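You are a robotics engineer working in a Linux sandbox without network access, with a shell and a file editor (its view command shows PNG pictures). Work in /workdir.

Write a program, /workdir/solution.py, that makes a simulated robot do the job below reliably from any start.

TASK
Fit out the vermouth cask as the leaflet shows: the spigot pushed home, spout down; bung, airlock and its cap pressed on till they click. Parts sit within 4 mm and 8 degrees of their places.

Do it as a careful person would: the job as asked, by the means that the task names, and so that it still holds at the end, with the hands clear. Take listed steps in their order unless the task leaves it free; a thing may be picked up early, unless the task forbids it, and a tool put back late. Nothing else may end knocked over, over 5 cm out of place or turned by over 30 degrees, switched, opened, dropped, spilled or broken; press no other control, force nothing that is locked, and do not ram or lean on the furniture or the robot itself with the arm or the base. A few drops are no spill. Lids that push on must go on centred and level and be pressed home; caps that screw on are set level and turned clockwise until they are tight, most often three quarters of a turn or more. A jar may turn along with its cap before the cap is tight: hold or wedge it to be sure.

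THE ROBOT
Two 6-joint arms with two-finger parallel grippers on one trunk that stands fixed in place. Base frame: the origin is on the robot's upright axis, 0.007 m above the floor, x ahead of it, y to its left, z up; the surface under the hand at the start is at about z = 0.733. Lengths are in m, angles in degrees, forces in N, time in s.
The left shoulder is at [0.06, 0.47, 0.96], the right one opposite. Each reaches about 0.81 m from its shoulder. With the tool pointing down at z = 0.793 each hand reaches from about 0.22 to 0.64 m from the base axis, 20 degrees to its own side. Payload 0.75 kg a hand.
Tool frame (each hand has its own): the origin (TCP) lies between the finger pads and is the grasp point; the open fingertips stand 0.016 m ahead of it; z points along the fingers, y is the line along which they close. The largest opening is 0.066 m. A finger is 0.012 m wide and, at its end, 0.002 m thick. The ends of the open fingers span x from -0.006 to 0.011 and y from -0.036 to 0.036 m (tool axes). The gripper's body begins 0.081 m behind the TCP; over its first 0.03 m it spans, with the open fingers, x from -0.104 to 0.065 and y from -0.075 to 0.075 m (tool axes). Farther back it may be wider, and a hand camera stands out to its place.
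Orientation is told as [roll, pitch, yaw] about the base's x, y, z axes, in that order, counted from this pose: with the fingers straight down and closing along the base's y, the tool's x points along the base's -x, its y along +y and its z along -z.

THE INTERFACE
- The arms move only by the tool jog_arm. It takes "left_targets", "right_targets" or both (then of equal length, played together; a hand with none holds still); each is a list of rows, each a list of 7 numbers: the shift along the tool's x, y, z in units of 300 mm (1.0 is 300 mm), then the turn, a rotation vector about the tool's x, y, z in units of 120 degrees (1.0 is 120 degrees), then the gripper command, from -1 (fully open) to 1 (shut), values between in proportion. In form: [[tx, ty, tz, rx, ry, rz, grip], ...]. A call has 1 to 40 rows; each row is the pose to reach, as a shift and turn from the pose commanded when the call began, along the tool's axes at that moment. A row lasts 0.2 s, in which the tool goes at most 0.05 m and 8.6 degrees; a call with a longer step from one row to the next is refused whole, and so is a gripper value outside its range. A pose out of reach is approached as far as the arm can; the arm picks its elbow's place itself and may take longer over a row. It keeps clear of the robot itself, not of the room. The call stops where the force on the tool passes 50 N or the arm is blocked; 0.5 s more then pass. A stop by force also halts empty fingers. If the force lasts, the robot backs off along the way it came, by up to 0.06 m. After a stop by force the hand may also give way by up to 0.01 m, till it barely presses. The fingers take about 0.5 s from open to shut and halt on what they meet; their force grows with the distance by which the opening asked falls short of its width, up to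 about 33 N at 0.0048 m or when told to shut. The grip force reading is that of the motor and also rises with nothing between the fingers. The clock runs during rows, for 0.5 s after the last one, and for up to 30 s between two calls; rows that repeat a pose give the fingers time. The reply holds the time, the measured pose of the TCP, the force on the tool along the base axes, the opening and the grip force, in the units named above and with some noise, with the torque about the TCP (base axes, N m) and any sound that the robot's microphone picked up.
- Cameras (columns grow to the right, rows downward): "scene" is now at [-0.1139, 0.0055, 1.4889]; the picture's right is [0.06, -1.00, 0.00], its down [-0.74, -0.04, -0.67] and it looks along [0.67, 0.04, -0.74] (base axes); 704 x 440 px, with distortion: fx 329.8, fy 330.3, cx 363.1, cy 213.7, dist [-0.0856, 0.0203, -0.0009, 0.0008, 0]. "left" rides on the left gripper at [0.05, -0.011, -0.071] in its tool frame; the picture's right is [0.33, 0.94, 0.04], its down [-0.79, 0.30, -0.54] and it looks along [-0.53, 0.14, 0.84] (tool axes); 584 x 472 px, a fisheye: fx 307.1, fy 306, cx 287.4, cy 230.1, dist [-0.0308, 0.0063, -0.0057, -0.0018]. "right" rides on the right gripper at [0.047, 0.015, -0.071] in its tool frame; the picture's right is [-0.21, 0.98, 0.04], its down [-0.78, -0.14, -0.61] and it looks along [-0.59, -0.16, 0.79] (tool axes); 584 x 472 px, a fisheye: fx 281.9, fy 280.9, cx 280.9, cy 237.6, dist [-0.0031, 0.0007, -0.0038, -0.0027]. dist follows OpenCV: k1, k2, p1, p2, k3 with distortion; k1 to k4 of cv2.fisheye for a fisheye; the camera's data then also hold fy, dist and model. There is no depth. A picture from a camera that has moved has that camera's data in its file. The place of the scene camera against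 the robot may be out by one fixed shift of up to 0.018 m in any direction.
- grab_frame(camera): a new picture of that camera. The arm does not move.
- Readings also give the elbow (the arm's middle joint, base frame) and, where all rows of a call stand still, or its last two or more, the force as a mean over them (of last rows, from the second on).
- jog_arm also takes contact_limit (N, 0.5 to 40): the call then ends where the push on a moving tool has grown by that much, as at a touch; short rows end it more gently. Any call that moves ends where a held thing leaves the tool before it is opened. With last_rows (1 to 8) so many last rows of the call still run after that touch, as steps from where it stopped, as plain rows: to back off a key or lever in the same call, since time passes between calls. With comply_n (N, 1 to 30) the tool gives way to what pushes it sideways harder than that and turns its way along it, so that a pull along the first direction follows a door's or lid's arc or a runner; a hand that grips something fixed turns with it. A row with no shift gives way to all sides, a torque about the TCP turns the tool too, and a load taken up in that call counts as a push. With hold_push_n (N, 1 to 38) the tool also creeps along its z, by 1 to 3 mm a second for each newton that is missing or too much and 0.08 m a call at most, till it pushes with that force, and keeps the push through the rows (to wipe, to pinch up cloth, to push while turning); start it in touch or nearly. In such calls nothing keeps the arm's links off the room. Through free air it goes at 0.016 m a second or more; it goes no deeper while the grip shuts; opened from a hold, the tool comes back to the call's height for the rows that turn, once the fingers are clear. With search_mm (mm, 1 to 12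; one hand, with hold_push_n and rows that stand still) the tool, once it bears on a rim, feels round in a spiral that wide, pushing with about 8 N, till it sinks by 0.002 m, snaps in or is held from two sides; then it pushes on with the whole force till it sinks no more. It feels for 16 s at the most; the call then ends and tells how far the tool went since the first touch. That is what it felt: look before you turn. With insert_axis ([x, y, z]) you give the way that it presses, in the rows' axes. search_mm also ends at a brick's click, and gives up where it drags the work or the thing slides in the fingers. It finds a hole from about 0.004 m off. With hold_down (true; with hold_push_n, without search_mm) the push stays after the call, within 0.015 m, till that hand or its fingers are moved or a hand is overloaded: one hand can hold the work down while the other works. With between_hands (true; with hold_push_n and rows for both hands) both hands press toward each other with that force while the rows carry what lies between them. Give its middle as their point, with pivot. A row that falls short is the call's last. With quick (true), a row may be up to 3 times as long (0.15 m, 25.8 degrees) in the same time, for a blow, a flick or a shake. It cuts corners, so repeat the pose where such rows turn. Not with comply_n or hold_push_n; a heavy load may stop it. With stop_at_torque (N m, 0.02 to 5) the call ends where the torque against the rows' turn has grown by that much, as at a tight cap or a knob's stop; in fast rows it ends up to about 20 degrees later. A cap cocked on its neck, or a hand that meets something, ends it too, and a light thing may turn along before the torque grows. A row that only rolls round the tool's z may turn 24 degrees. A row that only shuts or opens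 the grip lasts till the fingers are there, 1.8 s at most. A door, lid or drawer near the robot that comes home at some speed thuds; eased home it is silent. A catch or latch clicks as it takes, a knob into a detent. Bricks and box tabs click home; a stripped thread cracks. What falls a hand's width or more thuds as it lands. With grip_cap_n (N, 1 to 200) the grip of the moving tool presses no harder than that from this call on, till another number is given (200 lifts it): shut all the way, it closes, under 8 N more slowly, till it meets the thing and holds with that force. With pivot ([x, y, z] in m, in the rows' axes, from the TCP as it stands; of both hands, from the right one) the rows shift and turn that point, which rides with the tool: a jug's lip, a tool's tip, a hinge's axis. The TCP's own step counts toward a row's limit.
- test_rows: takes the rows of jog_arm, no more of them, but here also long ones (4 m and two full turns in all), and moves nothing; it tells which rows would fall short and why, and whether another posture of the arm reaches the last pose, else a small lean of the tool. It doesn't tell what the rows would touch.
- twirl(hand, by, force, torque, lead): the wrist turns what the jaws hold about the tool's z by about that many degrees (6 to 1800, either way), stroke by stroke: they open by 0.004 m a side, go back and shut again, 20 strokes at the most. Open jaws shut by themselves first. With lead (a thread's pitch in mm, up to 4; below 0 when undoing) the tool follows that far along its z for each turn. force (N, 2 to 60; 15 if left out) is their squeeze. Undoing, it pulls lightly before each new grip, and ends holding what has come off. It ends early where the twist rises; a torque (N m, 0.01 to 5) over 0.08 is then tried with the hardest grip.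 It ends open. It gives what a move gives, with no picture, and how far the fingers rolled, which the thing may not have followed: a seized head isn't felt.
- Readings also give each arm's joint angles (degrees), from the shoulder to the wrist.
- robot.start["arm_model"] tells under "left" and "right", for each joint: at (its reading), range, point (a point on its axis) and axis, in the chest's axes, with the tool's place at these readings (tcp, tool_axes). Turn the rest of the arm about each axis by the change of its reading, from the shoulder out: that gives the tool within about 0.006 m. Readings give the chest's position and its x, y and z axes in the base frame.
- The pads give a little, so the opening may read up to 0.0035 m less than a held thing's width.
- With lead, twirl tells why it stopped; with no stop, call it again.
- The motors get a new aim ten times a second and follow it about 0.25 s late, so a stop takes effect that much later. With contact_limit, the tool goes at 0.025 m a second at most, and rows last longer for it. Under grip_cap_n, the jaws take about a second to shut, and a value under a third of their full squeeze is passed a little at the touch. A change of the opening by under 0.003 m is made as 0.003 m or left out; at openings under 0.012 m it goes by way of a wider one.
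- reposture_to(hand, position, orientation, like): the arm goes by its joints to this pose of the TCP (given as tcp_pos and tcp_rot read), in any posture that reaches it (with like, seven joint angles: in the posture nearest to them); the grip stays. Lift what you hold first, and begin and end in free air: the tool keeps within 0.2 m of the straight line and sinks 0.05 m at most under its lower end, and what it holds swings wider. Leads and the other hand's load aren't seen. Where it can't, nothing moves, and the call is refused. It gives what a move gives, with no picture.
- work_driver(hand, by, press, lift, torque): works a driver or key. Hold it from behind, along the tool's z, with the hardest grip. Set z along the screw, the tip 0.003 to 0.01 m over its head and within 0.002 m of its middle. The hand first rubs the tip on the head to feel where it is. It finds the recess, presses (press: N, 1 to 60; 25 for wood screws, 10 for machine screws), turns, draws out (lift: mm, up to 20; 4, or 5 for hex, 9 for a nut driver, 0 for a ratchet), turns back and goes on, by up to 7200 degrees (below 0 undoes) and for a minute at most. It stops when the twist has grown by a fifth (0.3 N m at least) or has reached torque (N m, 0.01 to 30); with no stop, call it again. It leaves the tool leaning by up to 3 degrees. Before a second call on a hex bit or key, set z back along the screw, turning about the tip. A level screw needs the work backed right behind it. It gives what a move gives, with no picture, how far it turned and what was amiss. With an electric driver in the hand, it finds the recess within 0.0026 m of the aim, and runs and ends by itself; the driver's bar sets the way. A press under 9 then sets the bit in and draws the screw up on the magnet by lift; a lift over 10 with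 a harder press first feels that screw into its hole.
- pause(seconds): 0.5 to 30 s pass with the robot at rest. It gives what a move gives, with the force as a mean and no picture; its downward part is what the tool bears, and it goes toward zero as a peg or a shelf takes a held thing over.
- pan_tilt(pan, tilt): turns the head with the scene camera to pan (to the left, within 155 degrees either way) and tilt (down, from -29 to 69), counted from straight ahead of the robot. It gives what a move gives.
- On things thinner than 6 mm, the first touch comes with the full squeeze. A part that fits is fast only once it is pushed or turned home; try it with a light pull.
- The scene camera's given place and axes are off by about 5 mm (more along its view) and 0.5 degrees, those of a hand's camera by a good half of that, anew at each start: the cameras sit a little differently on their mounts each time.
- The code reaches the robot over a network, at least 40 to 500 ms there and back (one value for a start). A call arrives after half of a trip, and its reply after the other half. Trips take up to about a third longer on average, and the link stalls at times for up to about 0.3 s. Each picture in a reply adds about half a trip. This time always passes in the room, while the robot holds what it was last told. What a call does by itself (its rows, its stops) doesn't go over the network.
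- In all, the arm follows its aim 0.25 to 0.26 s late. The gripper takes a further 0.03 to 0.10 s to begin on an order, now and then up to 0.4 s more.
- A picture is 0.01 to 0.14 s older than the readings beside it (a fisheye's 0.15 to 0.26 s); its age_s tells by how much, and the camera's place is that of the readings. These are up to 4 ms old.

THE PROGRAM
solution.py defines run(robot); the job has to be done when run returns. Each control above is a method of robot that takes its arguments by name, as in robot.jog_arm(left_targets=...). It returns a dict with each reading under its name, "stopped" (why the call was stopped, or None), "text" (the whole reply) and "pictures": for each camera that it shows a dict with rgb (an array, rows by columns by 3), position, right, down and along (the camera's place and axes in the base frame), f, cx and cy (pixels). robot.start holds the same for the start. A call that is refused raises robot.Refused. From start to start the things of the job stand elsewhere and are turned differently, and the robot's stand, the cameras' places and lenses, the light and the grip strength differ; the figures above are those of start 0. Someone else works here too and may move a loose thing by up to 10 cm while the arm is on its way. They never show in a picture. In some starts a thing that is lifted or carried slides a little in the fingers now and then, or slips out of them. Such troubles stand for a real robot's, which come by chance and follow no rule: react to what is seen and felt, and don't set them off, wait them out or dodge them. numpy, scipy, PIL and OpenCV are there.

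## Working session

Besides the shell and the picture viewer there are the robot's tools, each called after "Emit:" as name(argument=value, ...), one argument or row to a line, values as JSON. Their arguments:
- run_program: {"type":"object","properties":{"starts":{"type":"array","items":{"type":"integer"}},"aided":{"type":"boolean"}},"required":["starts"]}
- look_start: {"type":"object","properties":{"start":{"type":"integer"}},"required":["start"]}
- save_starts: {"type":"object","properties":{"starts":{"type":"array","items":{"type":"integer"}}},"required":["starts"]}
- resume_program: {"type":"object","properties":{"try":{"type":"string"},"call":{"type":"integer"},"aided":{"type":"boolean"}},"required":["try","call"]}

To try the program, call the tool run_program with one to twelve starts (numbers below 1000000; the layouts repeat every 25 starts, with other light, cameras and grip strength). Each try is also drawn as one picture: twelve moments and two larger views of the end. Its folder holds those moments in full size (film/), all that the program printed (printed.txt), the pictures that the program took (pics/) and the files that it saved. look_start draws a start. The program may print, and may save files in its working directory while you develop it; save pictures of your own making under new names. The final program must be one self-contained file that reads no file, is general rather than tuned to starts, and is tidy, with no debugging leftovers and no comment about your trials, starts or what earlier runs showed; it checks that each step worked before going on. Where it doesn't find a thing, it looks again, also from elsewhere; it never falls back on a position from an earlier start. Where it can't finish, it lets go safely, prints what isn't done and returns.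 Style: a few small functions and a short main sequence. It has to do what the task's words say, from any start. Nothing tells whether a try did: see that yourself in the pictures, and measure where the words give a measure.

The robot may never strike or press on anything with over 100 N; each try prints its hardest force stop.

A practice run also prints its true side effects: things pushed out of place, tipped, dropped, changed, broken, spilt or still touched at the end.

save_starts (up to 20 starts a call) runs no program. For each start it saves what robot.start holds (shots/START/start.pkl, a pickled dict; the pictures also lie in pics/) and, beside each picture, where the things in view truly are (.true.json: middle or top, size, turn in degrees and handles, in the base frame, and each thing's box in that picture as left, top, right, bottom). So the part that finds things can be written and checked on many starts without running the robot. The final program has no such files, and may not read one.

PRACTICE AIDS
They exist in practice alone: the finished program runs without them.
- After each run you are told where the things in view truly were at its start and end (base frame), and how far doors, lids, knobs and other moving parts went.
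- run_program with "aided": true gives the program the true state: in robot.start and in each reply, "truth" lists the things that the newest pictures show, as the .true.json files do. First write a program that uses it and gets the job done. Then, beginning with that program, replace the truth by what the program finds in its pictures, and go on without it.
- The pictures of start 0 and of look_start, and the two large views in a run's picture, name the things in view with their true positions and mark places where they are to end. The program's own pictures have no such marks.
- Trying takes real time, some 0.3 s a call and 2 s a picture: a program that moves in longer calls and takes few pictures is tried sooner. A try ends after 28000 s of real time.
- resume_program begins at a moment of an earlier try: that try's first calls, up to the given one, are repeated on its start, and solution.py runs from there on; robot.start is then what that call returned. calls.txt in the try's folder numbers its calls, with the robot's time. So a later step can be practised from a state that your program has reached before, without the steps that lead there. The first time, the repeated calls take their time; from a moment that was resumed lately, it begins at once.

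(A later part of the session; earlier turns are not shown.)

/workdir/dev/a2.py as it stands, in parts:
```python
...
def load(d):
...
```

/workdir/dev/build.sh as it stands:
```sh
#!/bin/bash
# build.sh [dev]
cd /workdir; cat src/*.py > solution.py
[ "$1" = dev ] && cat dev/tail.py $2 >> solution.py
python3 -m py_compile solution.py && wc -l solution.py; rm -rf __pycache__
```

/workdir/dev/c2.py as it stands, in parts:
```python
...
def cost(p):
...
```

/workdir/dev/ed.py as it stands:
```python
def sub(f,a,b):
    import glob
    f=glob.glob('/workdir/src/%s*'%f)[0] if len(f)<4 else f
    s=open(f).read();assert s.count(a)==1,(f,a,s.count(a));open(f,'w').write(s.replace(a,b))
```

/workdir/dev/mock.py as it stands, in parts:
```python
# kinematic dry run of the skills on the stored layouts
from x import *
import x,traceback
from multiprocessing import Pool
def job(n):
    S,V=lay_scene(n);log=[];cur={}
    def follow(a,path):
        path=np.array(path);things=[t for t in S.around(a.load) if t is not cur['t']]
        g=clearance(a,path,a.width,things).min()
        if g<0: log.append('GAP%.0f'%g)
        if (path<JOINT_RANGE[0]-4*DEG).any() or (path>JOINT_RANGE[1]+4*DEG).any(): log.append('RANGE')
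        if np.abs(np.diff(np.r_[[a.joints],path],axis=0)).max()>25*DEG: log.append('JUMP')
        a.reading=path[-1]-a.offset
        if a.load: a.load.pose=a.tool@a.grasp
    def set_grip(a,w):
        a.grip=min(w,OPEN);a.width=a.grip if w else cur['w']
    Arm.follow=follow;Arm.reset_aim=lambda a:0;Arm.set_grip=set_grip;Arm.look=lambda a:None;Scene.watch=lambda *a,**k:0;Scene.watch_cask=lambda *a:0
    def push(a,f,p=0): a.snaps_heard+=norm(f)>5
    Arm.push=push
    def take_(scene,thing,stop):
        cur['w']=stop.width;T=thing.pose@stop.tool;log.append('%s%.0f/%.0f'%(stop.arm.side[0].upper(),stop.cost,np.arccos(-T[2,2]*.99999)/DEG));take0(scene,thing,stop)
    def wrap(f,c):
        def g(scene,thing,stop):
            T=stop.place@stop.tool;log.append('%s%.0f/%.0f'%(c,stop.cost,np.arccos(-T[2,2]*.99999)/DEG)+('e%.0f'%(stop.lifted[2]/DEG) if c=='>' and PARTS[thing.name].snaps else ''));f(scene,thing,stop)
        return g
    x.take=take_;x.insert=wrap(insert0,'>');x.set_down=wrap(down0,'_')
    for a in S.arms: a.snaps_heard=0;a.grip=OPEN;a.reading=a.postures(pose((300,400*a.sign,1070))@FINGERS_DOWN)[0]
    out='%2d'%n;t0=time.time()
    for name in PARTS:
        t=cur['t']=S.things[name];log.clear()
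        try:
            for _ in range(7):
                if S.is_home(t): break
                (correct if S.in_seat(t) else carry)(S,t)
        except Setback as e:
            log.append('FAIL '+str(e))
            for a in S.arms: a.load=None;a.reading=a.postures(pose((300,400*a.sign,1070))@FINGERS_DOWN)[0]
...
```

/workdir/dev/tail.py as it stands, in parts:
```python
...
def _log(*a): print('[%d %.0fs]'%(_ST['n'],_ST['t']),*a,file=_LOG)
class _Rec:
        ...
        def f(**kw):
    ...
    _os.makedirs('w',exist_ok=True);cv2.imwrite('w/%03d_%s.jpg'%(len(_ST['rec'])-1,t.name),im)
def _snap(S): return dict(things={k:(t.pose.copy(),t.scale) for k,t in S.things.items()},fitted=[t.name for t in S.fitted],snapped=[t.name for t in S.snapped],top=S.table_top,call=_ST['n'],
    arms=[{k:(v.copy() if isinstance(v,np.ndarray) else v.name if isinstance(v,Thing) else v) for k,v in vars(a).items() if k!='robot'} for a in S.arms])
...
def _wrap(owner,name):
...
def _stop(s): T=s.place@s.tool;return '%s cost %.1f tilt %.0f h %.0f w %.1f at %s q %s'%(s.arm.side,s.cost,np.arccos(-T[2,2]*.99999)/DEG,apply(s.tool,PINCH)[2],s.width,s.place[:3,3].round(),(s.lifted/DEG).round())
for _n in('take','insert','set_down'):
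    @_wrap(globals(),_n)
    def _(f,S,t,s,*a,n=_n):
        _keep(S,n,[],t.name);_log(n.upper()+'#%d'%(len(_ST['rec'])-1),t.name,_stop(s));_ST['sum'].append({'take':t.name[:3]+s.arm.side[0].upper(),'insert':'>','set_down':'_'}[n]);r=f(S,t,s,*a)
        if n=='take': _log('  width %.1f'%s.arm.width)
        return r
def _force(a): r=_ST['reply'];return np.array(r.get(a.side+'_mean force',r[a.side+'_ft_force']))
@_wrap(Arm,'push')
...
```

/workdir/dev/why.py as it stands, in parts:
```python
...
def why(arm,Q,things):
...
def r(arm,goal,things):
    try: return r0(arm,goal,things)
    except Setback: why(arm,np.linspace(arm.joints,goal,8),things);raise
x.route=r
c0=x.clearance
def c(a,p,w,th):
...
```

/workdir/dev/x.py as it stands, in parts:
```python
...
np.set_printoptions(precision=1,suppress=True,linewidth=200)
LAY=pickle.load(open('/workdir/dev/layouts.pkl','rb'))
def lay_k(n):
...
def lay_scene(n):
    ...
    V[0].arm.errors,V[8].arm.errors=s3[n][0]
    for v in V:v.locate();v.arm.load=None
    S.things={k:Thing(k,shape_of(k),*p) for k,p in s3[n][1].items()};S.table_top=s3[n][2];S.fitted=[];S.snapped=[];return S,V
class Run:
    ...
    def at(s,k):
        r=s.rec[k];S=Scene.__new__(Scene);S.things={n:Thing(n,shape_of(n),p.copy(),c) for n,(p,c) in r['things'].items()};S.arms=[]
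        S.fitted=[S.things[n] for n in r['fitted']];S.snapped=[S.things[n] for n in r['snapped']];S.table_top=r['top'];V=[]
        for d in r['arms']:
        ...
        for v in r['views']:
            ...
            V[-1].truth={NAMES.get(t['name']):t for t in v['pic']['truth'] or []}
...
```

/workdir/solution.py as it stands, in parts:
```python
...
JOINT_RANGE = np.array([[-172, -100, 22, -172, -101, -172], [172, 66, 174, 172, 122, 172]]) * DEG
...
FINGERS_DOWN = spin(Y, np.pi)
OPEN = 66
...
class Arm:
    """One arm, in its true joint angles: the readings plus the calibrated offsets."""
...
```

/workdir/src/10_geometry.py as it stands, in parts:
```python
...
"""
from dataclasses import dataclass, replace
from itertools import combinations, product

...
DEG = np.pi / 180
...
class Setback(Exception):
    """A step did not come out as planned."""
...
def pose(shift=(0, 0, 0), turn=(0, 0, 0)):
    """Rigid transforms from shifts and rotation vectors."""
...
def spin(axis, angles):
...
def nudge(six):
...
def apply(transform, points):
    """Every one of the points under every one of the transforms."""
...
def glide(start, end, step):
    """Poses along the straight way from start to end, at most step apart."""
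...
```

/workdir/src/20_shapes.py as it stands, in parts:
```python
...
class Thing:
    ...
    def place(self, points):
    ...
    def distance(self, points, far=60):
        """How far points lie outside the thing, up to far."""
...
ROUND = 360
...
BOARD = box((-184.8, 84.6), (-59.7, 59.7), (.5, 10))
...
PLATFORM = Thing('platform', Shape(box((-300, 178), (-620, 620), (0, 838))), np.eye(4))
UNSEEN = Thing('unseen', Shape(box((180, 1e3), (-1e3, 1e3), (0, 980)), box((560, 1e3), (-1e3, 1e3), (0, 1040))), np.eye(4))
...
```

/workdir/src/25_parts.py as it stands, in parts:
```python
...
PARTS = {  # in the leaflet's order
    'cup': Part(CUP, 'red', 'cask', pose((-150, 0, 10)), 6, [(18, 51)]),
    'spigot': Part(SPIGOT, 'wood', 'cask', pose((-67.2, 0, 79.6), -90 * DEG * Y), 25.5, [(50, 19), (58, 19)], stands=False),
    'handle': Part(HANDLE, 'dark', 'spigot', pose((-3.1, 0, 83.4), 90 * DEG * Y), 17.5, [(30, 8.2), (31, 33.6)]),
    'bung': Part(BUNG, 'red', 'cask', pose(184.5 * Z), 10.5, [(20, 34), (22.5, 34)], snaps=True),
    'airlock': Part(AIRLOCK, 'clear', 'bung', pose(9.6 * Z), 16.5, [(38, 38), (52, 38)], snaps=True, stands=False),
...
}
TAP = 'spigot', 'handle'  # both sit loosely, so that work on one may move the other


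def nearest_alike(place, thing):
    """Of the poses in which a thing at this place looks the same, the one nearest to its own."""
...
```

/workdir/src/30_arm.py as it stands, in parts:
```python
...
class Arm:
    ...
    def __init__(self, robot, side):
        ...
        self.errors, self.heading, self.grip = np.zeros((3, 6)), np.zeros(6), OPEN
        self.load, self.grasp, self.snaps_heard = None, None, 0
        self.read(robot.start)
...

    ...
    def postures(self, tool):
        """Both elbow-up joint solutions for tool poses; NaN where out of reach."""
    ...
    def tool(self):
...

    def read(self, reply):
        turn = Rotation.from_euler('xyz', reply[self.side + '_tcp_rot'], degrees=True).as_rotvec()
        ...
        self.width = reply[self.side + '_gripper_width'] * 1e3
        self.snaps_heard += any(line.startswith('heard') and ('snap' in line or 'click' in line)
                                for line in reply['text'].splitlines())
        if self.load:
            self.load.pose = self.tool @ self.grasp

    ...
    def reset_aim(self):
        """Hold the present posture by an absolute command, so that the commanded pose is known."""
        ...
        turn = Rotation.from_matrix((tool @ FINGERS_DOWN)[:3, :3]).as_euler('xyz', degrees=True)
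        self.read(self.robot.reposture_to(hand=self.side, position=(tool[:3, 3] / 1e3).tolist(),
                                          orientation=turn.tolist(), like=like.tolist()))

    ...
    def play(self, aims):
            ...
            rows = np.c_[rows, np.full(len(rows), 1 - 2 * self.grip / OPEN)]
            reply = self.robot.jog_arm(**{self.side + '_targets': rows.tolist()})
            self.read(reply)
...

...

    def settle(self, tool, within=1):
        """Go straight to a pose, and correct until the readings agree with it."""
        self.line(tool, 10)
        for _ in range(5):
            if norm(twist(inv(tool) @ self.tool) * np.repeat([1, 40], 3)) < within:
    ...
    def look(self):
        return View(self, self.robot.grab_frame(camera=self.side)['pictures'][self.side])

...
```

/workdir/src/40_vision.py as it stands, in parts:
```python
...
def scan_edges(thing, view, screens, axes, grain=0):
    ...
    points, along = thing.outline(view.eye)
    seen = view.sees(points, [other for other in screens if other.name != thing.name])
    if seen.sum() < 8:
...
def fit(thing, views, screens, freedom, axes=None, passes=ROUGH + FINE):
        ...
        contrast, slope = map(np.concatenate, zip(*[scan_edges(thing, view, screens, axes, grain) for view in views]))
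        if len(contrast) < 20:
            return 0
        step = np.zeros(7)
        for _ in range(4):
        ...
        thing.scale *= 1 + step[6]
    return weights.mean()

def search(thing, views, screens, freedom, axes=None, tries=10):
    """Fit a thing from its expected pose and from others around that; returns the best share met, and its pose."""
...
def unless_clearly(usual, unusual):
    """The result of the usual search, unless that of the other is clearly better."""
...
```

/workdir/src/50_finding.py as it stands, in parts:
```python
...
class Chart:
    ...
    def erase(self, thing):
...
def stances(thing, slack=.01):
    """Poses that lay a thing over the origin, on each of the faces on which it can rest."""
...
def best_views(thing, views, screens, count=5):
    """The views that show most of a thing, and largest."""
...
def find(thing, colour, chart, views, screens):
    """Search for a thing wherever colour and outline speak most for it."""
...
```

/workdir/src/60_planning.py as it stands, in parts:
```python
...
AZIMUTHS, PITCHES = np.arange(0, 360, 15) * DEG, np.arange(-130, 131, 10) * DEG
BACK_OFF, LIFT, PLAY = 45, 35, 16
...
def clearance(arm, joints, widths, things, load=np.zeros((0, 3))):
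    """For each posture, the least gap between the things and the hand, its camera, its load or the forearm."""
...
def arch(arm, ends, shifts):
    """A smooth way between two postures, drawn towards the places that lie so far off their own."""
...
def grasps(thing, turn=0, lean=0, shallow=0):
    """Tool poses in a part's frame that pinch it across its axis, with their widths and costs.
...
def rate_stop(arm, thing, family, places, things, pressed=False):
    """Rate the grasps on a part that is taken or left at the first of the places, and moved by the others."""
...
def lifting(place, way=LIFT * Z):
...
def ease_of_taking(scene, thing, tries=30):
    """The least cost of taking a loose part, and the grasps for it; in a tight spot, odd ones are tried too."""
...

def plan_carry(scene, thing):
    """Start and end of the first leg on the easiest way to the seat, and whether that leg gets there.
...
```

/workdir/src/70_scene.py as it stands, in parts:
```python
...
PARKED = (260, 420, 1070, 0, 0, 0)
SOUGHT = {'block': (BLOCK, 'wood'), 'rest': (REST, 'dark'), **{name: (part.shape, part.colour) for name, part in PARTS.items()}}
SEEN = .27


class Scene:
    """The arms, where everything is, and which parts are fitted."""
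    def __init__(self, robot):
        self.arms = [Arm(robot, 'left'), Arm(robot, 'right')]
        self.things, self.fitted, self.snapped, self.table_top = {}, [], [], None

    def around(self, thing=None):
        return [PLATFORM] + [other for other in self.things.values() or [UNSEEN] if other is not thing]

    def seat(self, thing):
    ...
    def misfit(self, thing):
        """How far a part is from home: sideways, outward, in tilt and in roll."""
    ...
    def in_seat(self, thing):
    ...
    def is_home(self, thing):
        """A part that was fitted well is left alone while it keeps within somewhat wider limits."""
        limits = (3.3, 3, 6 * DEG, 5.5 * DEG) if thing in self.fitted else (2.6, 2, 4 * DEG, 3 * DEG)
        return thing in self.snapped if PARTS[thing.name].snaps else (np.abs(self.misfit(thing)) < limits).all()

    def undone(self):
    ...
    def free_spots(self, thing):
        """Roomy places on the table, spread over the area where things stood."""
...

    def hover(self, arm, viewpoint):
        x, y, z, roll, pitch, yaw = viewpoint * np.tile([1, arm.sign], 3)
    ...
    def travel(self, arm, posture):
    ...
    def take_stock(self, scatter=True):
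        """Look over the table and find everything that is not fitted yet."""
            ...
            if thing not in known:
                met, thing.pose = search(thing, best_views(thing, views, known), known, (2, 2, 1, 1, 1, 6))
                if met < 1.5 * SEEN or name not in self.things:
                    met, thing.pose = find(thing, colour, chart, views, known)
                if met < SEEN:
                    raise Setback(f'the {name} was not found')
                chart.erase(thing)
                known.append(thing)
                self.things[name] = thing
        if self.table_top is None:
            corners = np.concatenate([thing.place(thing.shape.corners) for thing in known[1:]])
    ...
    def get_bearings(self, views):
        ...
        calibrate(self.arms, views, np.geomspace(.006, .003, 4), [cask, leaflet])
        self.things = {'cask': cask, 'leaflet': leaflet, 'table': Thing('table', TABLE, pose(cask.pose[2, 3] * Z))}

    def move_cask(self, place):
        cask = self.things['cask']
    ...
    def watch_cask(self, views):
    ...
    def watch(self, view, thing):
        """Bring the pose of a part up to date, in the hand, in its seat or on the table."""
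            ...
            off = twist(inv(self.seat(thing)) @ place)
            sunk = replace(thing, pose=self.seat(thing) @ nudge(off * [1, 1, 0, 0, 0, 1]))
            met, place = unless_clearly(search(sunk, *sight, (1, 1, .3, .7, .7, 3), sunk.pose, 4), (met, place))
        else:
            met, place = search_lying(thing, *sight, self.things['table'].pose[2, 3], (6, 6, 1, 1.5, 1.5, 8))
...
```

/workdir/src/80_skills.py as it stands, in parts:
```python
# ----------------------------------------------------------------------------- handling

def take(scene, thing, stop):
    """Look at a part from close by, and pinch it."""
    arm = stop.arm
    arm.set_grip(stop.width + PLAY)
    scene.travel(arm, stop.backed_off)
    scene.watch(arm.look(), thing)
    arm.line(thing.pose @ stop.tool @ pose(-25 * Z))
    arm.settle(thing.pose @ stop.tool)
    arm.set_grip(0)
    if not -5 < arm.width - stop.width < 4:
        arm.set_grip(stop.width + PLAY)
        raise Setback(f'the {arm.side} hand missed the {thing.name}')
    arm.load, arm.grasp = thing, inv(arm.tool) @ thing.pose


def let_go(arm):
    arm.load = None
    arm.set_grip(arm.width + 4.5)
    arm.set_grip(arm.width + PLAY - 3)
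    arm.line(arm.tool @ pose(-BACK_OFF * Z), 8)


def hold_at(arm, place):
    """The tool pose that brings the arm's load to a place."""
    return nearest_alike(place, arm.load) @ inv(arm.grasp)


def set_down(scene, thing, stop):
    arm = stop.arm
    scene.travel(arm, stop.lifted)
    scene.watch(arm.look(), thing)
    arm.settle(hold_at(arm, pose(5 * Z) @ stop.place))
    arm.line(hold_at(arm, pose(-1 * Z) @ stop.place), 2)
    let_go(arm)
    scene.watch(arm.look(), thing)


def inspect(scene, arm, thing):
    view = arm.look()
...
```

```bash
cd /workdir/dev; python3 - <<'E'
s=open('why.py').read()
s=s.replace("except Setback: why(arm,np.linspace(arm.joints,goal,8),things);raise","""except Setback:
        ends=np.array([arm.joints,goal]);P=arch(arm,ends,np.array([100*Z]*2));why(arm,P,things);load=apply(arm.grasp, arm.load.shape.corners[::3] * arm.load.scale) if arm.load else []
        print(clearance(arm,P,arm.width,things,load));raise""")
open('why.py','w').write(s)
E
python3 why.py 19 | cut -c1-200
```

```text
    [ -54.   22.  115.   -1.   42. -101.] [274. 168. 795.] 19.0 cask [ 17. -72. -77.   4.]
    [ -54.   21.  115.   -1.   43. -101.] [275. 167. 802.] 20.0 cask [ 17. -72. -77.   4.]
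    [ -54.   20.  115.   -1.   45. -101.] [275. 166. 809.] 22.0 cask [ 17. -72. -77.   4.]
    [ -54.   19.  114.   -1.   46. -101.] [276. 166. 817.] 25.0 cask [ 17. -72. -77.   4.]
    [ -54.   18.  114.   -1.   47. -101.] [277. 165. 825.] 27.0 cask [ 17. -72. -77.   4.]
    [ -54.   17.  113.   -1.   49. -101.] [278. 164. 834.] 32.0 cask [ 17. -72. -77.   4.]
    [ -54.   16.  113.   -0.   49. -102.] [280. 163. 844.] 34.0 platform [   0.    0. -150.   36.]
    [ -54.   15.  113.    1.   50. -102.] [283. 161. 852.] 34.0 platform [   0.    0. -150.   36.]
    [ -55.   14.  113.    2.   49. -103.] [288. 158. 860.] 34.0 platform [   0.    0. -150.   36.]
    [ -55.   13.  113.    5.   46. -104.] [296. 153. 866.] 34.0 platform [   0.    0. -150.   36.]
    [ -55.   12.  114.    8.   41. -106.] [306. 145. 871.] 34.0 platform [   0.    0. -150.   36.]
    [ -56.   12.  115.   13.   35. -108.] [316. 132. 875.] 26.0 cask [ 6. -1. 16.  1.]
    [ -57.   11.  117.   18.   26. -110.] [323. 114. 880.] 10.0 cask [ 6. -1. 16.  1.]
    [ -58.   12.  118.   23.   17. -113.] [323.  93. 886.] -7.0 cask [ 6. -1. 16.  1.]
    [ -59.   12.  120.   29.    7. -115.] [315.  71. 890.] -11.0 cask [-0. -1. 16.  1.]
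    [ -60.   13.  122.   33.   -2. -117.] [300.  52. 893.] -9.0 cask [-3. -2.  9.  2.]
    [ -60.   14.  124.   37.  -10. -118.] [282.  37. 894.] 7.0 cask [-13.   8. -21.   6.]
    [ -61.   15.  125.   39.  -17. -118.] [264.  27. 891.] 19.0 cask [-17.  10. -33.   7.]
    [ -61.   16.  126.   40.  -22. -117.] [251.  21. 886.] 29.0 cask [-17. -10. -33.   7.]
    [ -61.   18.  126.   40.  -26. -116.] [241.  18. 879.] 25.0 platform [ 17.  72. -94.   4.]
    [ -62.   20.  127.   39.  -29. -114.] [235.  16. 870.] 20.0 platform [ 17.  72. -94.   4.]
    [ -62.   22.  127.   37.  -31. -112.] [233.  15. 861.] 18.0 platform [ 14.  16. -62.  15.]
    [ -62.   23.  127.   35.  -33. -110.] [231.  15. 852.] 17.0 platform [ 14.  16. -62.  15.]
    [ -62.   25.  127.   34.  -35. -108.] [231.  16. 844.] 16.0 platform [ 14.  16. -62.  15.]
    [ -62.   26.  127.   32.  -36. -107.] [232.  16. 836.] 16.0 platform [ 14.  16. -62.  15.]
    [ -62.   27.  127.   31.  -37. -105.] [232.  17. 829.] 17.0 platform [ 14.  16. -62.  15.]
    [ -62.   29.  127.   30.  -38. -103.] [233.  18. 822.] 17.0 platform [ 14.  16. -62.  15.]
[ 18.5  20.4  22.4  24.7  26.5  31.8  34.   34.   34.   34.   25.8  10.8  -5.3  -8.1 -10.5 -13.1  -9.5  -2.3  -3.9   6.5  12.7  13.9  12.7  12.6  13.   13.6  14.4]
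19 | cup L1/10 >2/10 | spi L4/31 _2/31 L1/1 >3/60 _1/1 FAIL no clear way for the left arm | han R1/0 >1/0 | bun R1/30 >2/30e67 | air R1/12 >3/80e99 | flo R2/30 >4/30 | cap R1/40 >2/40e70 19s
```

```bash
cd /workdir/dev; python3 - <<'E'
from ed import sub
sub('60',"for height in np.linspace(0, 1, 400) ** .7 * 350:","for ample, height in product((18, 10, 5), np.linspace(0, 350, 150)):")
sub('60',"np.minimum(18, (room","np.minimum(ample, (room")
E
python3 mock.py 19 | cut -c1-250; cat > t.py <<'E'
from x import *
for n,name in [(11,'airlock'),(13,'float'),(21,'cap')]:
    S,V=lay_scene(n);t=S.things[name];c=S.things['cask'];P=c.pose;cup=S.things['cup']
    done=list(PARTS)[:list(PARTS).index(name)]
    for m in done: S.things[m].pose=S.seat(S.things[m])
    C0=cup.pose
    for D in range(0,91,15):
        S.move_cask(P@pose(-D*X))
        room=min(c.distance(o.place(o.shape.corners)).min() for o in S.around(c) if o.name not in done+['table','platform'])
        fam=grasps(cup);st=[rate_stop(a,cup,fam,[cup.pose],S.around(cup)) for a in S.arms]
        print(n,name,D,'pick %.1f'%ease_of_taking(S,t,8)[0],'room %.0f'%room,cup.pose[:3,3].round(),[s.cost.min().round(1) for s in st])
E
python3 t.py
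```

```text
19 | cup L1/10 >2/10 | spi L4/31 _2/31 L1/1 >3/60 L1/25 | han R1/0 >1/0 | bun R1/30 >2/30e67 | air R1/12 >3/80e99 | flo R2/30 >4/30 | cap R1/40 >2/40e70 15s
11 airlock 0 pick inf room 43 [295.  94. 746.] [np.float64(1.5), np.float64(1.7)]
11 airlock 15 pick 3.5 room 54 [281.  89. 746.] [np.float64(1.6), np.float64(1.7)]
11 airlock 30 pick 2.3 room 60 [266.  84. 746.] [np.float64(3.2), np.float64(2.6)]
11 airlock 45 pick 2.1 room 60 [252.  79. 746.] [np.float64(inf), np.float64(3.1)]
11 airlock 60 pick 2.1 room 60 [238.  74. 746.] [np.float64(inf), np.float64(inf)]
11 airlock 75 pick 2.1 room 60 [224.  69. 746.] [np.float64(inf), np.float64(inf)]
11 airlock 90 pick 2.1 room 60 [210.  64. 746.] [np.float64(inf), np.float64(inf)]
13 float 0 pick inf room 38 [323. 191. 748.] [np.float64(1.4), np.float64(2.8)]
13 float 15 pick inf room 52 [308. 192. 748.] [np.float64(1.6), np.float64(3.1)]
13 float 30 pick inf room 60 [293. 194. 748.] [np.float64(1.9), np.float64(3.3)]
13 float 45 pick inf room 60 [278. 195. 748.] [np.float64(2.2), np.float64(inf)]
13 float 60 pick 3.7 room 60 [263. 197. 748.] [np.float64(inf), np.float64(inf)]
13 float 75 pick 1.8 room 60 [249. 198. 748.] [np.float64(inf), np.float64(inf)]
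13 float 90 pick 1.5 room 60 [234. 200. 748.] [np.float64(inf), np.float64(inf)]
21 cap 0 pick inf room 50 [238. 174. 752.] [np.float64(inf), np.float64(inf)]
21 cap 15 pick inf room 50 [223. 174. 752.] [np.float64(inf), np.float64(inf)]
21 cap 30 pick 8.7 room 50 [208. 173. 752.] [np.float64(inf), np.float64(inf)]
21 cap 45 pick 5.8 room 50 [193. 173. 752.] [np.float64(inf), np.float64(inf)]
21 cap 60 pick 5.1 room 50 [178. 172. 752.] [np.float64(inf), np.float64(inf)]
21 cap 75 pick 5.0 room 50 [163. 172. 752.] [np.float64(inf), np.float64(inf)]
21 cap 90 pick 3.5 room 50 [148. 171. 752.] [np.float64(inf), np.float64(inf)]
```

```bash
cd /workdir/dev; python3 - <<'E'
from ed import sub
sub('10',"from dataclasses import dataclass, replace\n","from contextlib import suppress\nfrom copy import copy\nfrom dataclasses import dataclass, replace\n")
# ---- arm
sub('30',"self.load, self.grasp, self.snaps_heard = None, None, 0","self.load, self.grasp, self.heard_click = None, None, False")
sub('30',"""        self.snaps_heard += any(line.startswith('heard') and ('snap' in line or 'click' in line)
                                for line in reply['text'].splitlines())
""","")
sub('30',"""    def read(self, reply):""","""    def ask(self, control, **arguments):
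        try:
            reply = getattr(self.robot, control)(**arguments)
        except self.robot.Refused as reason:
            raise Setback(reason) from None
        self.heard_click |= any(line.startswith('heard') and ('snap' in line or 'click' in line)
                                for line in reply['text'].splitlines())
        return reply

    def read(self, reply):""")
sub('30',"""self.read(self.robot.reposture_to(hand=self.side, position=(tool[:3, 3] / 1e3).tolist(),
                                          orientation""","""self.read(self.ask('reposture_to', hand=self.side, position=(tool[:3, 3] / 1e3).tolist(),
                           orientation""")
sub('30',"self.robot.jog_arm(**","self.ask('jog_arm', **")
sub('30',"self.robot.grab_frame(camera","self.ask('grab_frame', camera")
sub('30',"within=1):","within=1.5):")
sub('30',"for _ in range(5):","for _ in range(3):")
# ---- vision
sub('40',"""        if len(contrast) < 20:
            return 0
""","")
sub('40',"return weights.mean()","return weights.sum() / (len(weights) + 12)")
sub('40',"if other.name != thing.name])","if other.name not in (thing.name, SEE_THROUGH)])")
sub('25',"TAP = 'spigot', 'handle'  # both sit loosely, so that work on one may move the other\n","SEE_THROUGH = 'airlock'\n")
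# ---- planning
s=open('/workdir/src/60_planning.py').read()
a=s.index('def plan_carry(')
sub('60',s[a:],'''def table_places(scene, thing):
    """For each of a part's stances, its usual one first, poses in which it could be set down."""
    for stance in sorted(stances(thing), key=lambda stance: round(abs(stance[2, 2] - PARTS[thing.name].stands))):
        yaws = [0] if thing.shape.turns == ROUND and abs(stance[2, 2]) > .99 else AZIMUTHS[::4]
        yield [pose(spot, yaw * Z) @ stance for spot, yaw in product(scene.free_spots(thing), yaws)]


def plan_carry(scene, thing):
    """Start and end of the first leg on the easiest way to the seat, and whether that leg gets there.

    A part that is not round may go in askew, to be turned afterwards."""
    part, family, seat = PARTS[thing.name], ease_of_taking(scene, thing)[1], scene.seat(thing)
    nodes, tolls = [], []

    def add(places, toll, pressed=False):
        nodes.append([rate_stop(arm, thing, family, places, scene.around(thing), pressed) for arm in scene.arms])
        tolls.append(toll)

    add(lifting(thing.pose), 0)
    rolls = [0] if thing.shape.turns == ROUND else np.arange(-90, 91, 15) * DEG
    for roll in rolls:
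        add(lifting(seat @ spin(Z, roll), (part.depth + 15) * seat[:3, 2]), 2 * bool(roll) + 2 * abs(roll), part.snaps)
    for places in [[], *table_places(scene, thing)]:
        for place in places:
            add(lifting(place), 4)
        costs = np.array([np.r_[left.cost, right.cost] for left, right in nodes])
        legs = np.array([(costs + row).min(1) + tolls for row in costs])
        totals, previous = sparse.csgraph.dijkstra(legs, indices=0, return_predecessors=True)
        goal = end = 1 + totals[1:1 + len(rolls)].argmin()
        if totals[goal] < (np.inf if places else 11):
            while previous[end]:
                end = previous[end]
            return *easiest(zip(nodes[0], nodes[end]))[1:], end == goal
    raise Setback(f'no hand can take the {thing.name} to its seat')


def easiest(legs):
    """Cost, start and end of the easiest of some legs, each a pair of stops, with its best grasp."""
    options = [(np.inf, None, None)]
    for start, end in legs:
        grasp = (start.cost + end.cost).argmin()
        options.append((start.cost[grasp] + end.cost[grasp], start[grasp], end[grasp]))
    return min(options, key=lambda option: option[0])


def plan_aside(scene, thing, later):
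    """Start and end of a leg to a place on the table that is in the open now and in the later scene."""
    family, things = ease_of_taking(scene, thing)[1], scene.around(thing)
    starts = [rate_stop(arm, thing, family, lifting(thing.pose), things) for arm in scene.arms]
    cost, *leg = easiest((start, rate_stop(start.arm, thing, family, lifting(place), things + later.around(thing)))
                         for start, place in product(starts, next(table_places(later, thing))))
    if cost == np.inf:
        raise Setback(f'no hand can set the {thing.name} aside')
    return leg


def plan_shift(scene, thing, place):
    """Start and end of a leg that slides or turns a part towards a place, as far as one grasp allows."""
    things, family, way = scene.around(thing), grasps(thing), glide(thing.pose, nearest_alike(place, thing), 40)
    for count in range(len(way), 0, -1):
        places = [thing.pose, *way[:count]]
        cost, *leg = easiest((rate_stop(arm, thing, family, places, things, PARTS[thing.name].snaps),
                              rate_stop(arm, thing, family, places[::-1], things)) for arm in scene.arms)
        if cost < (25 if count > 1 else np.inf):
            return leg
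    raise Setback(f'no hand can shift the {thing.name}')


''')
# ---- scene
sub('70',"SEEN = .27\n","SEEN = .27\nLIMITS = np.array([4.5, 4, 8 * DEG, 7 * DEG])\n")
sub('70',"""        self.things, self.fitted, self.snapped, self.table_top = {}, [], [], None

    def around(self, thing=None):
        return [PLATFORM] + [other for other in self.things.values() or [UNSEEN] if other is not thing]
""","""        self.things, self.fitted, self.snapped, self.corrected = {}, set(), set(), []
        self.table_top = self.cask_place = None

    def around(self, thing=None):
        return [PLATFORM] + [other for other in self.things.values() or [UNSEEN] if other is not thing]

    def imagine(self, names, drawn_out=0):
        \"\"\"The scene as it would be with these parts fitted and the cask so far in front of its place.\"\"\"
        other = copy(self)
        other.things = {**self.things, 'cask': replace(self.things['cask'], pose=self.cask_place @ pose(-drawn_out * X))}
        for name in names:
            other.things[name] = replace(self.things[name], pose=other.seat(self.things[name]))
        return other
""")
sub('70',"""        \"\"\"A part that was fitted well is left alone while it keeps within somewhat wider limits.\"\"\"
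        limits = (3.3, 3, 6 * DEG, 5.5 * DEG) if thing in self.fitted else (2.6, 2, 4 * DEG, 3 * DEG)
        return thing in self.snapped if PARTS[thing.name].snaps else (np.abs(self.misfit(thing)) < limits).all()
""","""        \"\"\"Half of the limits is aimed for; a part gets more of them once it is fitted, or as it is corrected.\"\"\"
        share = min(.9, .5 + .06 * self.corrected.count(thing) + .3 * (thing in self.fitted))
        return thing in self.snapped if PARTS[thing.name].snaps else (np.abs(self.misfit(thing)) < share * LIMITS).all()
""")
sub('70',"""                met, thing.pose = search(thing, best_views(thing, views, known), known, (2, 2, 1, 1, 1, 6))
                if met < 1.5 * SEEN or name not in self.things:
                    met, thing.pose = find(thing, colour, chart, views, known)
                if met < SEEN:
                    raise Setback(f'the {name} was not found')
                chart.erase(thing)
                known.append(thing)
                self.things[name] = thing
""","""                met, place = search(thing, best_views(thing, views, known), known, (2, 2, 1, 1, 1, 6))
                if met < 1.7 * SEEN:
                    met, place = unless_clearly((met, place), find(thing, colour, chart, views, known))
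                if met > SEEN:
                    self.things[name], thing.pose = thing, place
                    chart.erase(thing)
                    known.append(thing)
                elif name in PARTS:
                    raise Setback(f'the {name} was not found')
""")
sub('70',"""pose(cask.pose[2, 3] * Z))}
""","""pose(cask.pose[2, 3] * Z))}
        self.cask_place = cask.pose
""")
sub('70',"""            sunk = replace(thing, pose=self.seat(thing) @ nudge(off * [1, 1, 0, 0, 0, 1]))
            met, place = unless_clearly(search(sunk, *sight, (1, 1, .3, .7, .7, 3), sunk.pose, 4), (met, place))
""","""            sunk = replace(thing, pose=self.seat(thing) @ nudge(off * [.5, .5, 0, 0, 0, 1]))
            met, place = unless_clearly(search(sunk, *sight, (1, 1, .3, .7, .7, 3), sunk.pose, 6), (met * (off[2] > -2), place))
""")
sub('70',"""        if met < SEEN:
            raise Setback(f'the {thing.name} is not where""","""        if met < SEEN:
            self.fitted.discard(thing)
            raise Setback(f'the {thing.name} is not where""")
open('/workdir/src/80_skills.py','w').write('''# ----------------------------------------------------------------------------- handling

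def inspect(scene, arm, thing):
    """Look at a part at the cask, and at what it sits on unless that is fast."""
    view = arm.look()
    scene.watch_cask([view])
    if thing.name == 'handle':
        scene.watch(view, scene.things['spigot'])
    scene.watch(view, thing)


def visit(scene, thing, stop):
    """Bring the open hand up to a part, and look at it from there."""
    stop.arm.set_grip(stop.width + PLAY)
    scene.travel(stop.arm, stop.backed_off)
    if scene.in_seat(thing):
        inspect(scene, stop.arm, thing)
    else:
        scene.watch(stop.arm.look(), thing)


def take(thing, stop):
    arm = stop.arm
    arm.line(thing.pose @ stop.tool @ pose(-25 * Z))
    arm.settle(thing.pose @ stop.tool)
    arm.set_grip(0)
    if not -8 < arm.width - stop.width < 4 or arm.width < 3:
        let_go(arm)
        raise Setback(f'the {arm.side} hand missed the {thing.name}')
    arm.load, arm.grasp, arm.heard_click = thing, inv(arm.tool) @ thing.pose, False


def let_go(arm):
    arm.load = None
    arm.set_grip(arm.width + 4.5)
    arm.set_grip(arm.width + PLAY - 3)
    arm.line(arm.tool @ pose(-BACK_OFF * Z), 8)


def hold_at(arm, place):
    """The tool pose that brings the arm's load to a place."""
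    return nearest_alike(place, arm.load) @ inv(arm.grasp)


def set_down(scene, thing, stop):
    arm = stop.arm
    scene.travel(arm, stop.lifted)
    with suppress(Setback):
        scene.watch(arm.look(), thing)
    arm.settle(hold_at(arm, pose(5 * Z) @ stop.place))
    arm.line(hold_at(arm, pose(-1 * Z) @ stop.place), 2)
    let_go(arm)
    scene.watch(arm.look(), thing)


def insert(scene, thing, stop):
    """Line a held part up with its seat by sight, ease it in and take it home."""
    arm, mouth, roll = stop.arm, PARTS[thing.name].depth * thing.scale, inv(scene.seat(thing)) @ stop.place
    scene.travel(arm, stop.lifted)
    inspect(scene, arm, thing)
    for aside in 1.5 * np.array([0 * X, 0 * X, X, Y, -X, -Y]):
        arm.line(hold_at(arm, scene.seat(thing) @ roll @ pose(aside + (mouth + 7) * Z)), 5)
        inspect(scene, arm, thing)
        arm.settle(hold_at(arm, scene.seat(thing) @ roll @ pose(aside + (mouth + 3) * Z)))
        arm.line(hold_at(arm, scene.seat(thing) @ roll @ pose(aside + max(mouth - 7, 1) * Z)), 2)
        inspect(scene, arm, thing)
        if scene.in_seat(thing):
            return push_home(scene, arm, scene.seat(thing) @ roll)
    raise Setback(f'the {thing.name} does not go in')


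def press(scene, arm, direction):
    """Bear on the load harder and harder until it clicks."""
    with suppress(Setback):
        for force in range(6, 45, 6):
            if not arm.heard_click and scene.misfit(arm.load)[1] > -5:
                arm.push(force * direction, arm.grasp[:3, 3])
        arm.push(0 * direction)


def push_home(scene, arm, place):
    """Slide the load to its place, press it on if it is of that kind, let go and check it."""
    thing = arm.load
    if PARTS[thing.name].snaps:
        arm.line(hold_at(arm, place), 3)
        press(scene, arm, -place[:3, 2])
    else:
        arm.line(hold_at(arm, place @ pose(place[2, 2] * Z)), 3)
        arm.settle(hold_at(arm, place @ pose(place[2, 2] * Z)))
    let_go(arm)
    if arm.heard_click and PARTS[thing.name].snaps:
        scene.snapped.add(thing)
    inspect(scene, arm, thing)
    if thing in scene.snapped:
        thing.pose = scene.seat(thing)


def carry(scene, thing, start, end, to_seat=False):
    """Take a part to its seat or to a place on the table; if that fails, put it back."""
    arm = start.arm
    visit(scene, thing, start)
    take(thing, start)
    try:
        arm.line(pose(LIFT * Z) @ arm.tool)
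        (insert if to_seat else set_down)(scene, thing, end)
    except Setback:
        if arm.load and arm.width > start.width / 2 and not scene.in_seat(thing):
            arm.reset_aim()
            set_down(scene, thing, start)
        raise


def correct(scene, thing):
    """Set right a part that is in its seat but not home. The loose handle comes out before the spigot is touched."""
    handle = scene.things['handle']
    if thing.name == 'spigot' and scene.in_seat(handle):
        return carry(scene, handle, *plan_aside(scene, handle, scene))
    start, end = plan_shift(scene, thing, scene.seat(thing))
    aim = inv(scene.seat(thing)) @ end.place
    visit(scene, thing, start)
    if not scene.is_home(thing):
        scene.corrected.append(thing)
        take(thing, start)
        scene.watch(start.arm.look(), thing)
        push_home(scene, start.arm, scene.seat(thing) @ aim)


def slide_cask(scene, drawn_out):
    """By the cup in its ring, slide the cask to so far in front of its place."""
    cup, place = scene.things['cup'], scene.imagine(['cup'], drawn_out).things['cup'].pose
    if norm((place - cup.pose)[:3, 3]) > 12:
        hindmost = scene.imagine([])
        start, end = plan_shift(hindmost, cup, place)
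        visit(scene, cup, start)
        take(cup, start)
        shift = pose((end.place - cup.pose)[:3, 3] * [1, 1, 0])
        start.arm.line(shift @ pose(-.5 * Z) @ start.arm.tool, 3)
        scene.things['cask'].pose = shift @ scene.things['cask'].pose
        inspect(scene, start.arm, cup)
        push_home(scene, start.arm, scene.seat(cup))


# ----------------------------------------------------------------------------- the job

def fit_parts(scene, names):
    """Work on the first of these parts that is not home, until all are."""
    for _ in range(30):
        waiting = [scene.things[name] for name in scene.undone() if name in names]
        if not waiting:
            return
        thing = waiting[0]
        if scene.in_seat(thing):
            correct(scene, thing)
        else:
            carry(scene, thing, *plan_carry(scene, thing))
        if scene.is_home(thing):
            scene.fitted.add(thing)
    raise Setback('the parts do not stay home')


def bring_out(scene):
    """Move parts into the open that the fitted cask would hem in; if need be, draw it forward meanwhile."""
    for count, name in enumerate(PARTS):
        thing, later = scene.things[name], scene.imagine(list(PARTS)[:count])
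        cost = ease_of_taking(later, thing)[0] if count else 0
        if cost > 6:
            costs = {way: ease_of_taking(scene.imagine(['cup'], way), thing, 3)[0] + 2 * bool(way) + way / 20
                     for way in range(0, 91, 15) if not way or scene.room_for_cask(way)}
            if min(costs.values()) < cost - 1:
                slide_cask(scene, min(costs, key=costs.get))
                carry(scene, thing, *plan_aside(scene, thing, later))
    slide_cask(scene, 0)


def assemble(scene):
    handle = scene.things['handle']
    fit_parts(scene, ['cup'])
    if not scene.in_seat(scene.things['spigot']):
        bring_out(scene)
    fit_parts(scene, PARTS)
    visit(scene, handle, plan_shift(scene, handle, handle.pose)[0])
    fit_parts(scene, PARTS)


def clear_hands(scene):
    for arm in scene.arms:
        with suppress(Setback):
            holding, arm.load = arm.load and arm.width > 3, None
            arm.reset_aim()
            if holding:
                let_go(arm)
            scene.hover(arm, PARKED)


def run(robot):
    scene = Scene(robot)
    for attempt in range(8):
        try:
            scene.take_stock(scatter=attempt > 0)
            assemble(scene)
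            break
        except Setback as reason:
            print('Looking again, because', reason)
        finally:
            clear_hands(scene)
    print('Not fitted: ' + ', '.join(scene.undone()) if scene.undone() else 'All parts are fitted.')
''')
sub('70',"""    def hover(self""","""    def room_for_cask(self, drawn_out):
        cask = self.imagine([], drawn_out).things['cask']
        others = [thing for thing in self.things.values() if thing.name in SOUGHT and thing not in self.fitted]
        return cask.place(BOARD)[:, 0].min() > 180 and all(cask.distance(other.place(other.shape.inside)).min() > 6 for other in others)

    def hover(self""")
E
python3 - <<'E'
import re
p='/workdir/dev/'
s=open(p+'x.py').read()
s=s.replace("S.fitted=[];S.snapped=[];return S,V","S.fitted=set();S.snapped=set();S.corrected=[];S.cask_place=S.things['cask'].pose;return S,V")
s=s.replace("S.fitted=[S.things[n] for n in r['fitted']];S.snapped=[S.things[n] for n in r['snapped']];","S.fitted={S.things[n] for n in r['fitted']};S.snapped={S.things[n] for n in r['snapped']};S.corrected=[];S.cask_place=r.get('cask_place');")
open(p+'x.py','w').write(s)
s=open(p+'tail.py').read()
s=s.replace("top=S.table_top,","top=S.table_top,cask_place=S.cask_place,")
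s=s.replace("for _n in('take','insert','set_down'):","for _n in('visit','insert','set_down'):").replace("{'take':t.name","{'visit':t.name").replace("        if n=='take': _log('  width %.1f'%s.arm.width)\n","")
s=s.replace("def _force(a):","@_wrap(globals(),'take')\ndef _(f,t,s): f(t,s);_log('  width %.1f'%s.arm.width)\ndef _force(a):")
open(p+'tail.py','w').write(s)
open(p+'mock.py','w').write('''# kinematic dry run of the skills on the stored layouts
from x import *
import x,traceback
from multiprocessing import Pool
def job(n,prep=None):
    S,V=lay_scene(n);log=[];cur={'t':None}
    if prep: prep(S)
    def follow(a,path):
        path=np.array(path);things=[t for t in S.around(a.load) if t is not cur['t']]
        g=clearance(a,path,a.width,things).min()
        if g<0: log.append('GAP%.0f'%g)
        if (path<JOINT_RANGE[0]-4*DEG).any() or (path>JOINT_RANGE[1]+4*DEG).any(): log.append('RANGE')
        if np.abs(np.diff(np.r_[[a.joints],path],axis=0)).max()>25*DEG: log.append('JUMP')
        a.reading=path[-1]-a.offset
        if a.load: a.load.pose=a.tool@a.grasp
    def set_grip(a,w):
        a.grip=min(w,OPEN);a.width=a.grip if w else cur['w']
    Arm.follow=follow;Arm.reset_aim=lambda a:0;Arm.set_grip=set_grip;Arm.look=lambda a:None;Scene.watch=lambda *a,**k:0;Scene.watch_cask=lambda *a:0
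    def push(a,f,p=0): a.heard_click=True
    Arm.push=push
    def take_(thing,stop):
        if cur['t'] is not thing: log.append('| '+thing.name[:3])
        cur['t']=thing;cur['w']=stop.width;T=thing.pose@stop.tool;log.append('%s%.0f/%.0f'%(stop.arm.side[0].upper(),stop.cost,np.arccos(-T[2,2]*.99999)/DEG));take0(thing,stop)
    def wrap(f,c):
        def g(scene,thing,stop):
            T=stop.place@stop.tool;log.append('%s%.0f'%(c,stop.cost)+('e%.0f'%(stop.lifted[2]/DEG) if c=='>' and PARTS[thing.name].snaps and stop.lifted[2]<55*DEG else ''));f(scene,thing,stop)
        return g
    x.take=take_;x.insert=wrap(insert0,'>');x.set_down=wrap(down0,'_')
    for a in S.arms: a.heard_click=0;a.grip=OPEN;a.reading=a.postures(pose((300,400*a.sign,1070))@FINGERS_DOWN)[0]
    t0=time.time()
    try: assemble(S)
    except Setback as e: log.append('FAIL '+str(e))
    print('%2d'%n,*log,'%.0fs'%(time.time()-t0),flush=True)
take0,insert0,down0=take,insert,set_down
if __name__=='__main__': Pool(2).map(job,[int(a) for a in sys.argv[1:]] or sorted(LAY),1)
''')
E
time python3 mock.py | sort | cut -c1-260
```

```text
 0 | cup L1/20 >2 | spi L2/19 >1 L5/75 L1/33 | han L1/10 >1 | bun R1/40 >2 | air R2/31 >2 | flo R2/30 >5 | cap R1/40 >2 11s
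 1 | cup R1/10 >2 | spi L2/12 >3 | han L1/0 >1 | bun R1/30 >2 | air R1/8 >3 | flo R2/30 >5 | cap L1/30 >2 10s
 2 | cup R1/10 >3 | spi L2/15 >4 | han R1/20 >1 | bun L1/10 >1 | air R1/21 >2 | flo R2/50 >5 | cap L1/20 >1 10s
 3 | cup L1/20 >1 | spi L3/17 >3 | han L1/0 >1 | bun R1/0 _1 L1/20 >2 | air R3/24 >6e48 | flo L2/10 >4 | cap L2/40 >2 12s
 4 | cup R1/10 _1 L1/10 >2 | spi L2/9 >1 L4/46 | han R1/30 >1 L2/10 | bun R1/40 >3e55 | air R1/13 >3 | flo L2/10 >4 | cap L1/20 >1 11s
 5 | cup L1/10 >2 | spi L1/9 >1 L4/48 | han R1/20 >1 | bun R1/40 >3 | air R2/31 >2 | flo L2/10 >4 | cap L2/40 >2 11s
 6 | cup L1/10 >1 | spi L2/9 >2 L3/25 | han R1/20 >1 | bun R1/40 >4e49 | air R2/28 >2 | flo R2/50 >4 | cap L1/20 >2 9s
 7 | cup L1/10 >2 | spi L1/9 >2 L3/18 | han R2/20 >2 | bun R1/40 >3e53 | air R2/22 >2 | flo R2/40 >4 | cap L2/30 >1 11s
 8 | cup L1/10 >1 | spi L1/9 >2 L2/20 | han L2/20 >2 | bun R1/0 _1 L1/10 >1 | air R3/41 _2 L2/31 >2 | flo L2/20 >3 | cap R1/0 _1 L1/20 >1 24s
 9 | cup L1/10 >1 | spi L1/8 >2 | han R2/40 >3 | bun L1/20 >2 | air L1/9 >3 | flo L2/20 >4 | cap R2/30 _1 L1/20 >2 14s
10 | cup L1/10 >1 | spi L1/9 >1 L4/61 | han R1/40 >2 | bun L1/30 >2 | air R1/7 >4 | flo L2/30 >4 | cap R1/30 _1 L1/40 >2 13s
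11 | cup L1/10 >2 L1/10 | air L2/13 _1 | cup L1/10 GAP-22 | spi L3/17 >2 L4/64 | han R1/20 >1 | bun R2/50 >5e46 | air L2/21 >2 | flo L2/20 >4 | cap R3/60 >5e51 27s
12 | cup L1/10 >1 | spi L2/15 >4 | han R0/0 >1 | bun R1/40 >2 | air R3/30 >2 | flo R2/40 >4 | cap R1/40 >3 10s
13 | cup L1/10 >1 L2/10 | flo L2/30 _1 | cup L1/10 GAP-28 | spi L2/9 >2 L2/18 | han R3/40 >3 | bun L1/20 >1 | air R1/7 >5e51 | flo L2/10 >3 | cap L1/20 >2 18s
14 | cup L1/10 >1 | spi L1/19 >2 L1/36 | han R1/0 _1 L3/30 >2 | bun R1/20 >2 | air R4/25 >3 | flo R2/40 >5 | cap R1/30 >2 10s
15 | cup L1/10 >1 | spi L2/9 >1 L2/33 | han L2/40 >1 | bun R1/0 _1 L1/0 >1 | air L1/13 >3 | flo R2/40 _1 L2/10 >4 | cap L2/30 >2 16s
17 | cup L1/10 >1 | spi L1/9 >2 L2/41 L1/25 | han R1/10 >1 | bun R1/40 >3e51 | air L2/8 >3 | flo R2/50 >4 | cap R2/50 >3e54 11s
18 | cup L1/10 >1 | spi L2/17 >2 L2/41 | han R0/0 >1 | bun R1/30 >2 | air R2/31 >2 | flo R2/30 >4 | cap R1/40 >2 11s
19 | cup L1/10 >2 | spi L4/31 _2 L1/1 >3 L1/25 | han R1/0 >1 | bun R1/30 >2 | air R1/12 >3 | flo R2/30 >4 | cap R1/40 >2 17s
20 | cup R1/10 >2 | spi L2/15 >3 | han R1/10 >1 | bun R1/40 >2 | air R1/12 >3 | flo R2/40 >4 | cap L1/30 >2 11s
21 | cup L1/10 >2 | cap L3/30 _1 | spi L2/9 >2 L2/10 | han R2/30 >3 | bun L1/10 >1 | air R1/12 >3 | flo R3/60 >5 | cap L1/10 >1 19s
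22 | cup R1/30 >2 | spi L2/19 >2 | han R2/30 >3 | bun R4/60 >6e47 | air R1/7 >4 | flo L2/30 >4 | cap L1/40 >2 9s
23 | cup R1/20 >2 | spi L2/9 >1 L6/61 | han R1/20 >1 | bun R2/50 >3 | air R4/30 >4 | flo R2/50 >5 | cap L1/40 >2 10s
24 | cup L1/10 >2 | spi L5/24 >2 L2/36 | han R1/20 >2 | bun R4/30 >4e47 | air R2/31 >2 | flo R2/40 >5 | cap R1/40 >3 10s
real	2m42.715s
user	5m12.819s
sys	0m1.955s
```

```bash
cd /workdir/dev; python3 - <<'E'
from ed import sub
sub('70',"""        riders = [thing for thing in self.things.values() if thing.name in PARTS and PARTS[thing.name].host in self.things
                  and self.in_seat(thing)]""","""        riders = {thing for thing in self.things.values() if thing.name in PARTS and self.in_seat(thing)}
        riders -= {arm.load for arm in self.arms}""")
E
./build.sh dev
```

```text
1499 solution.py
```

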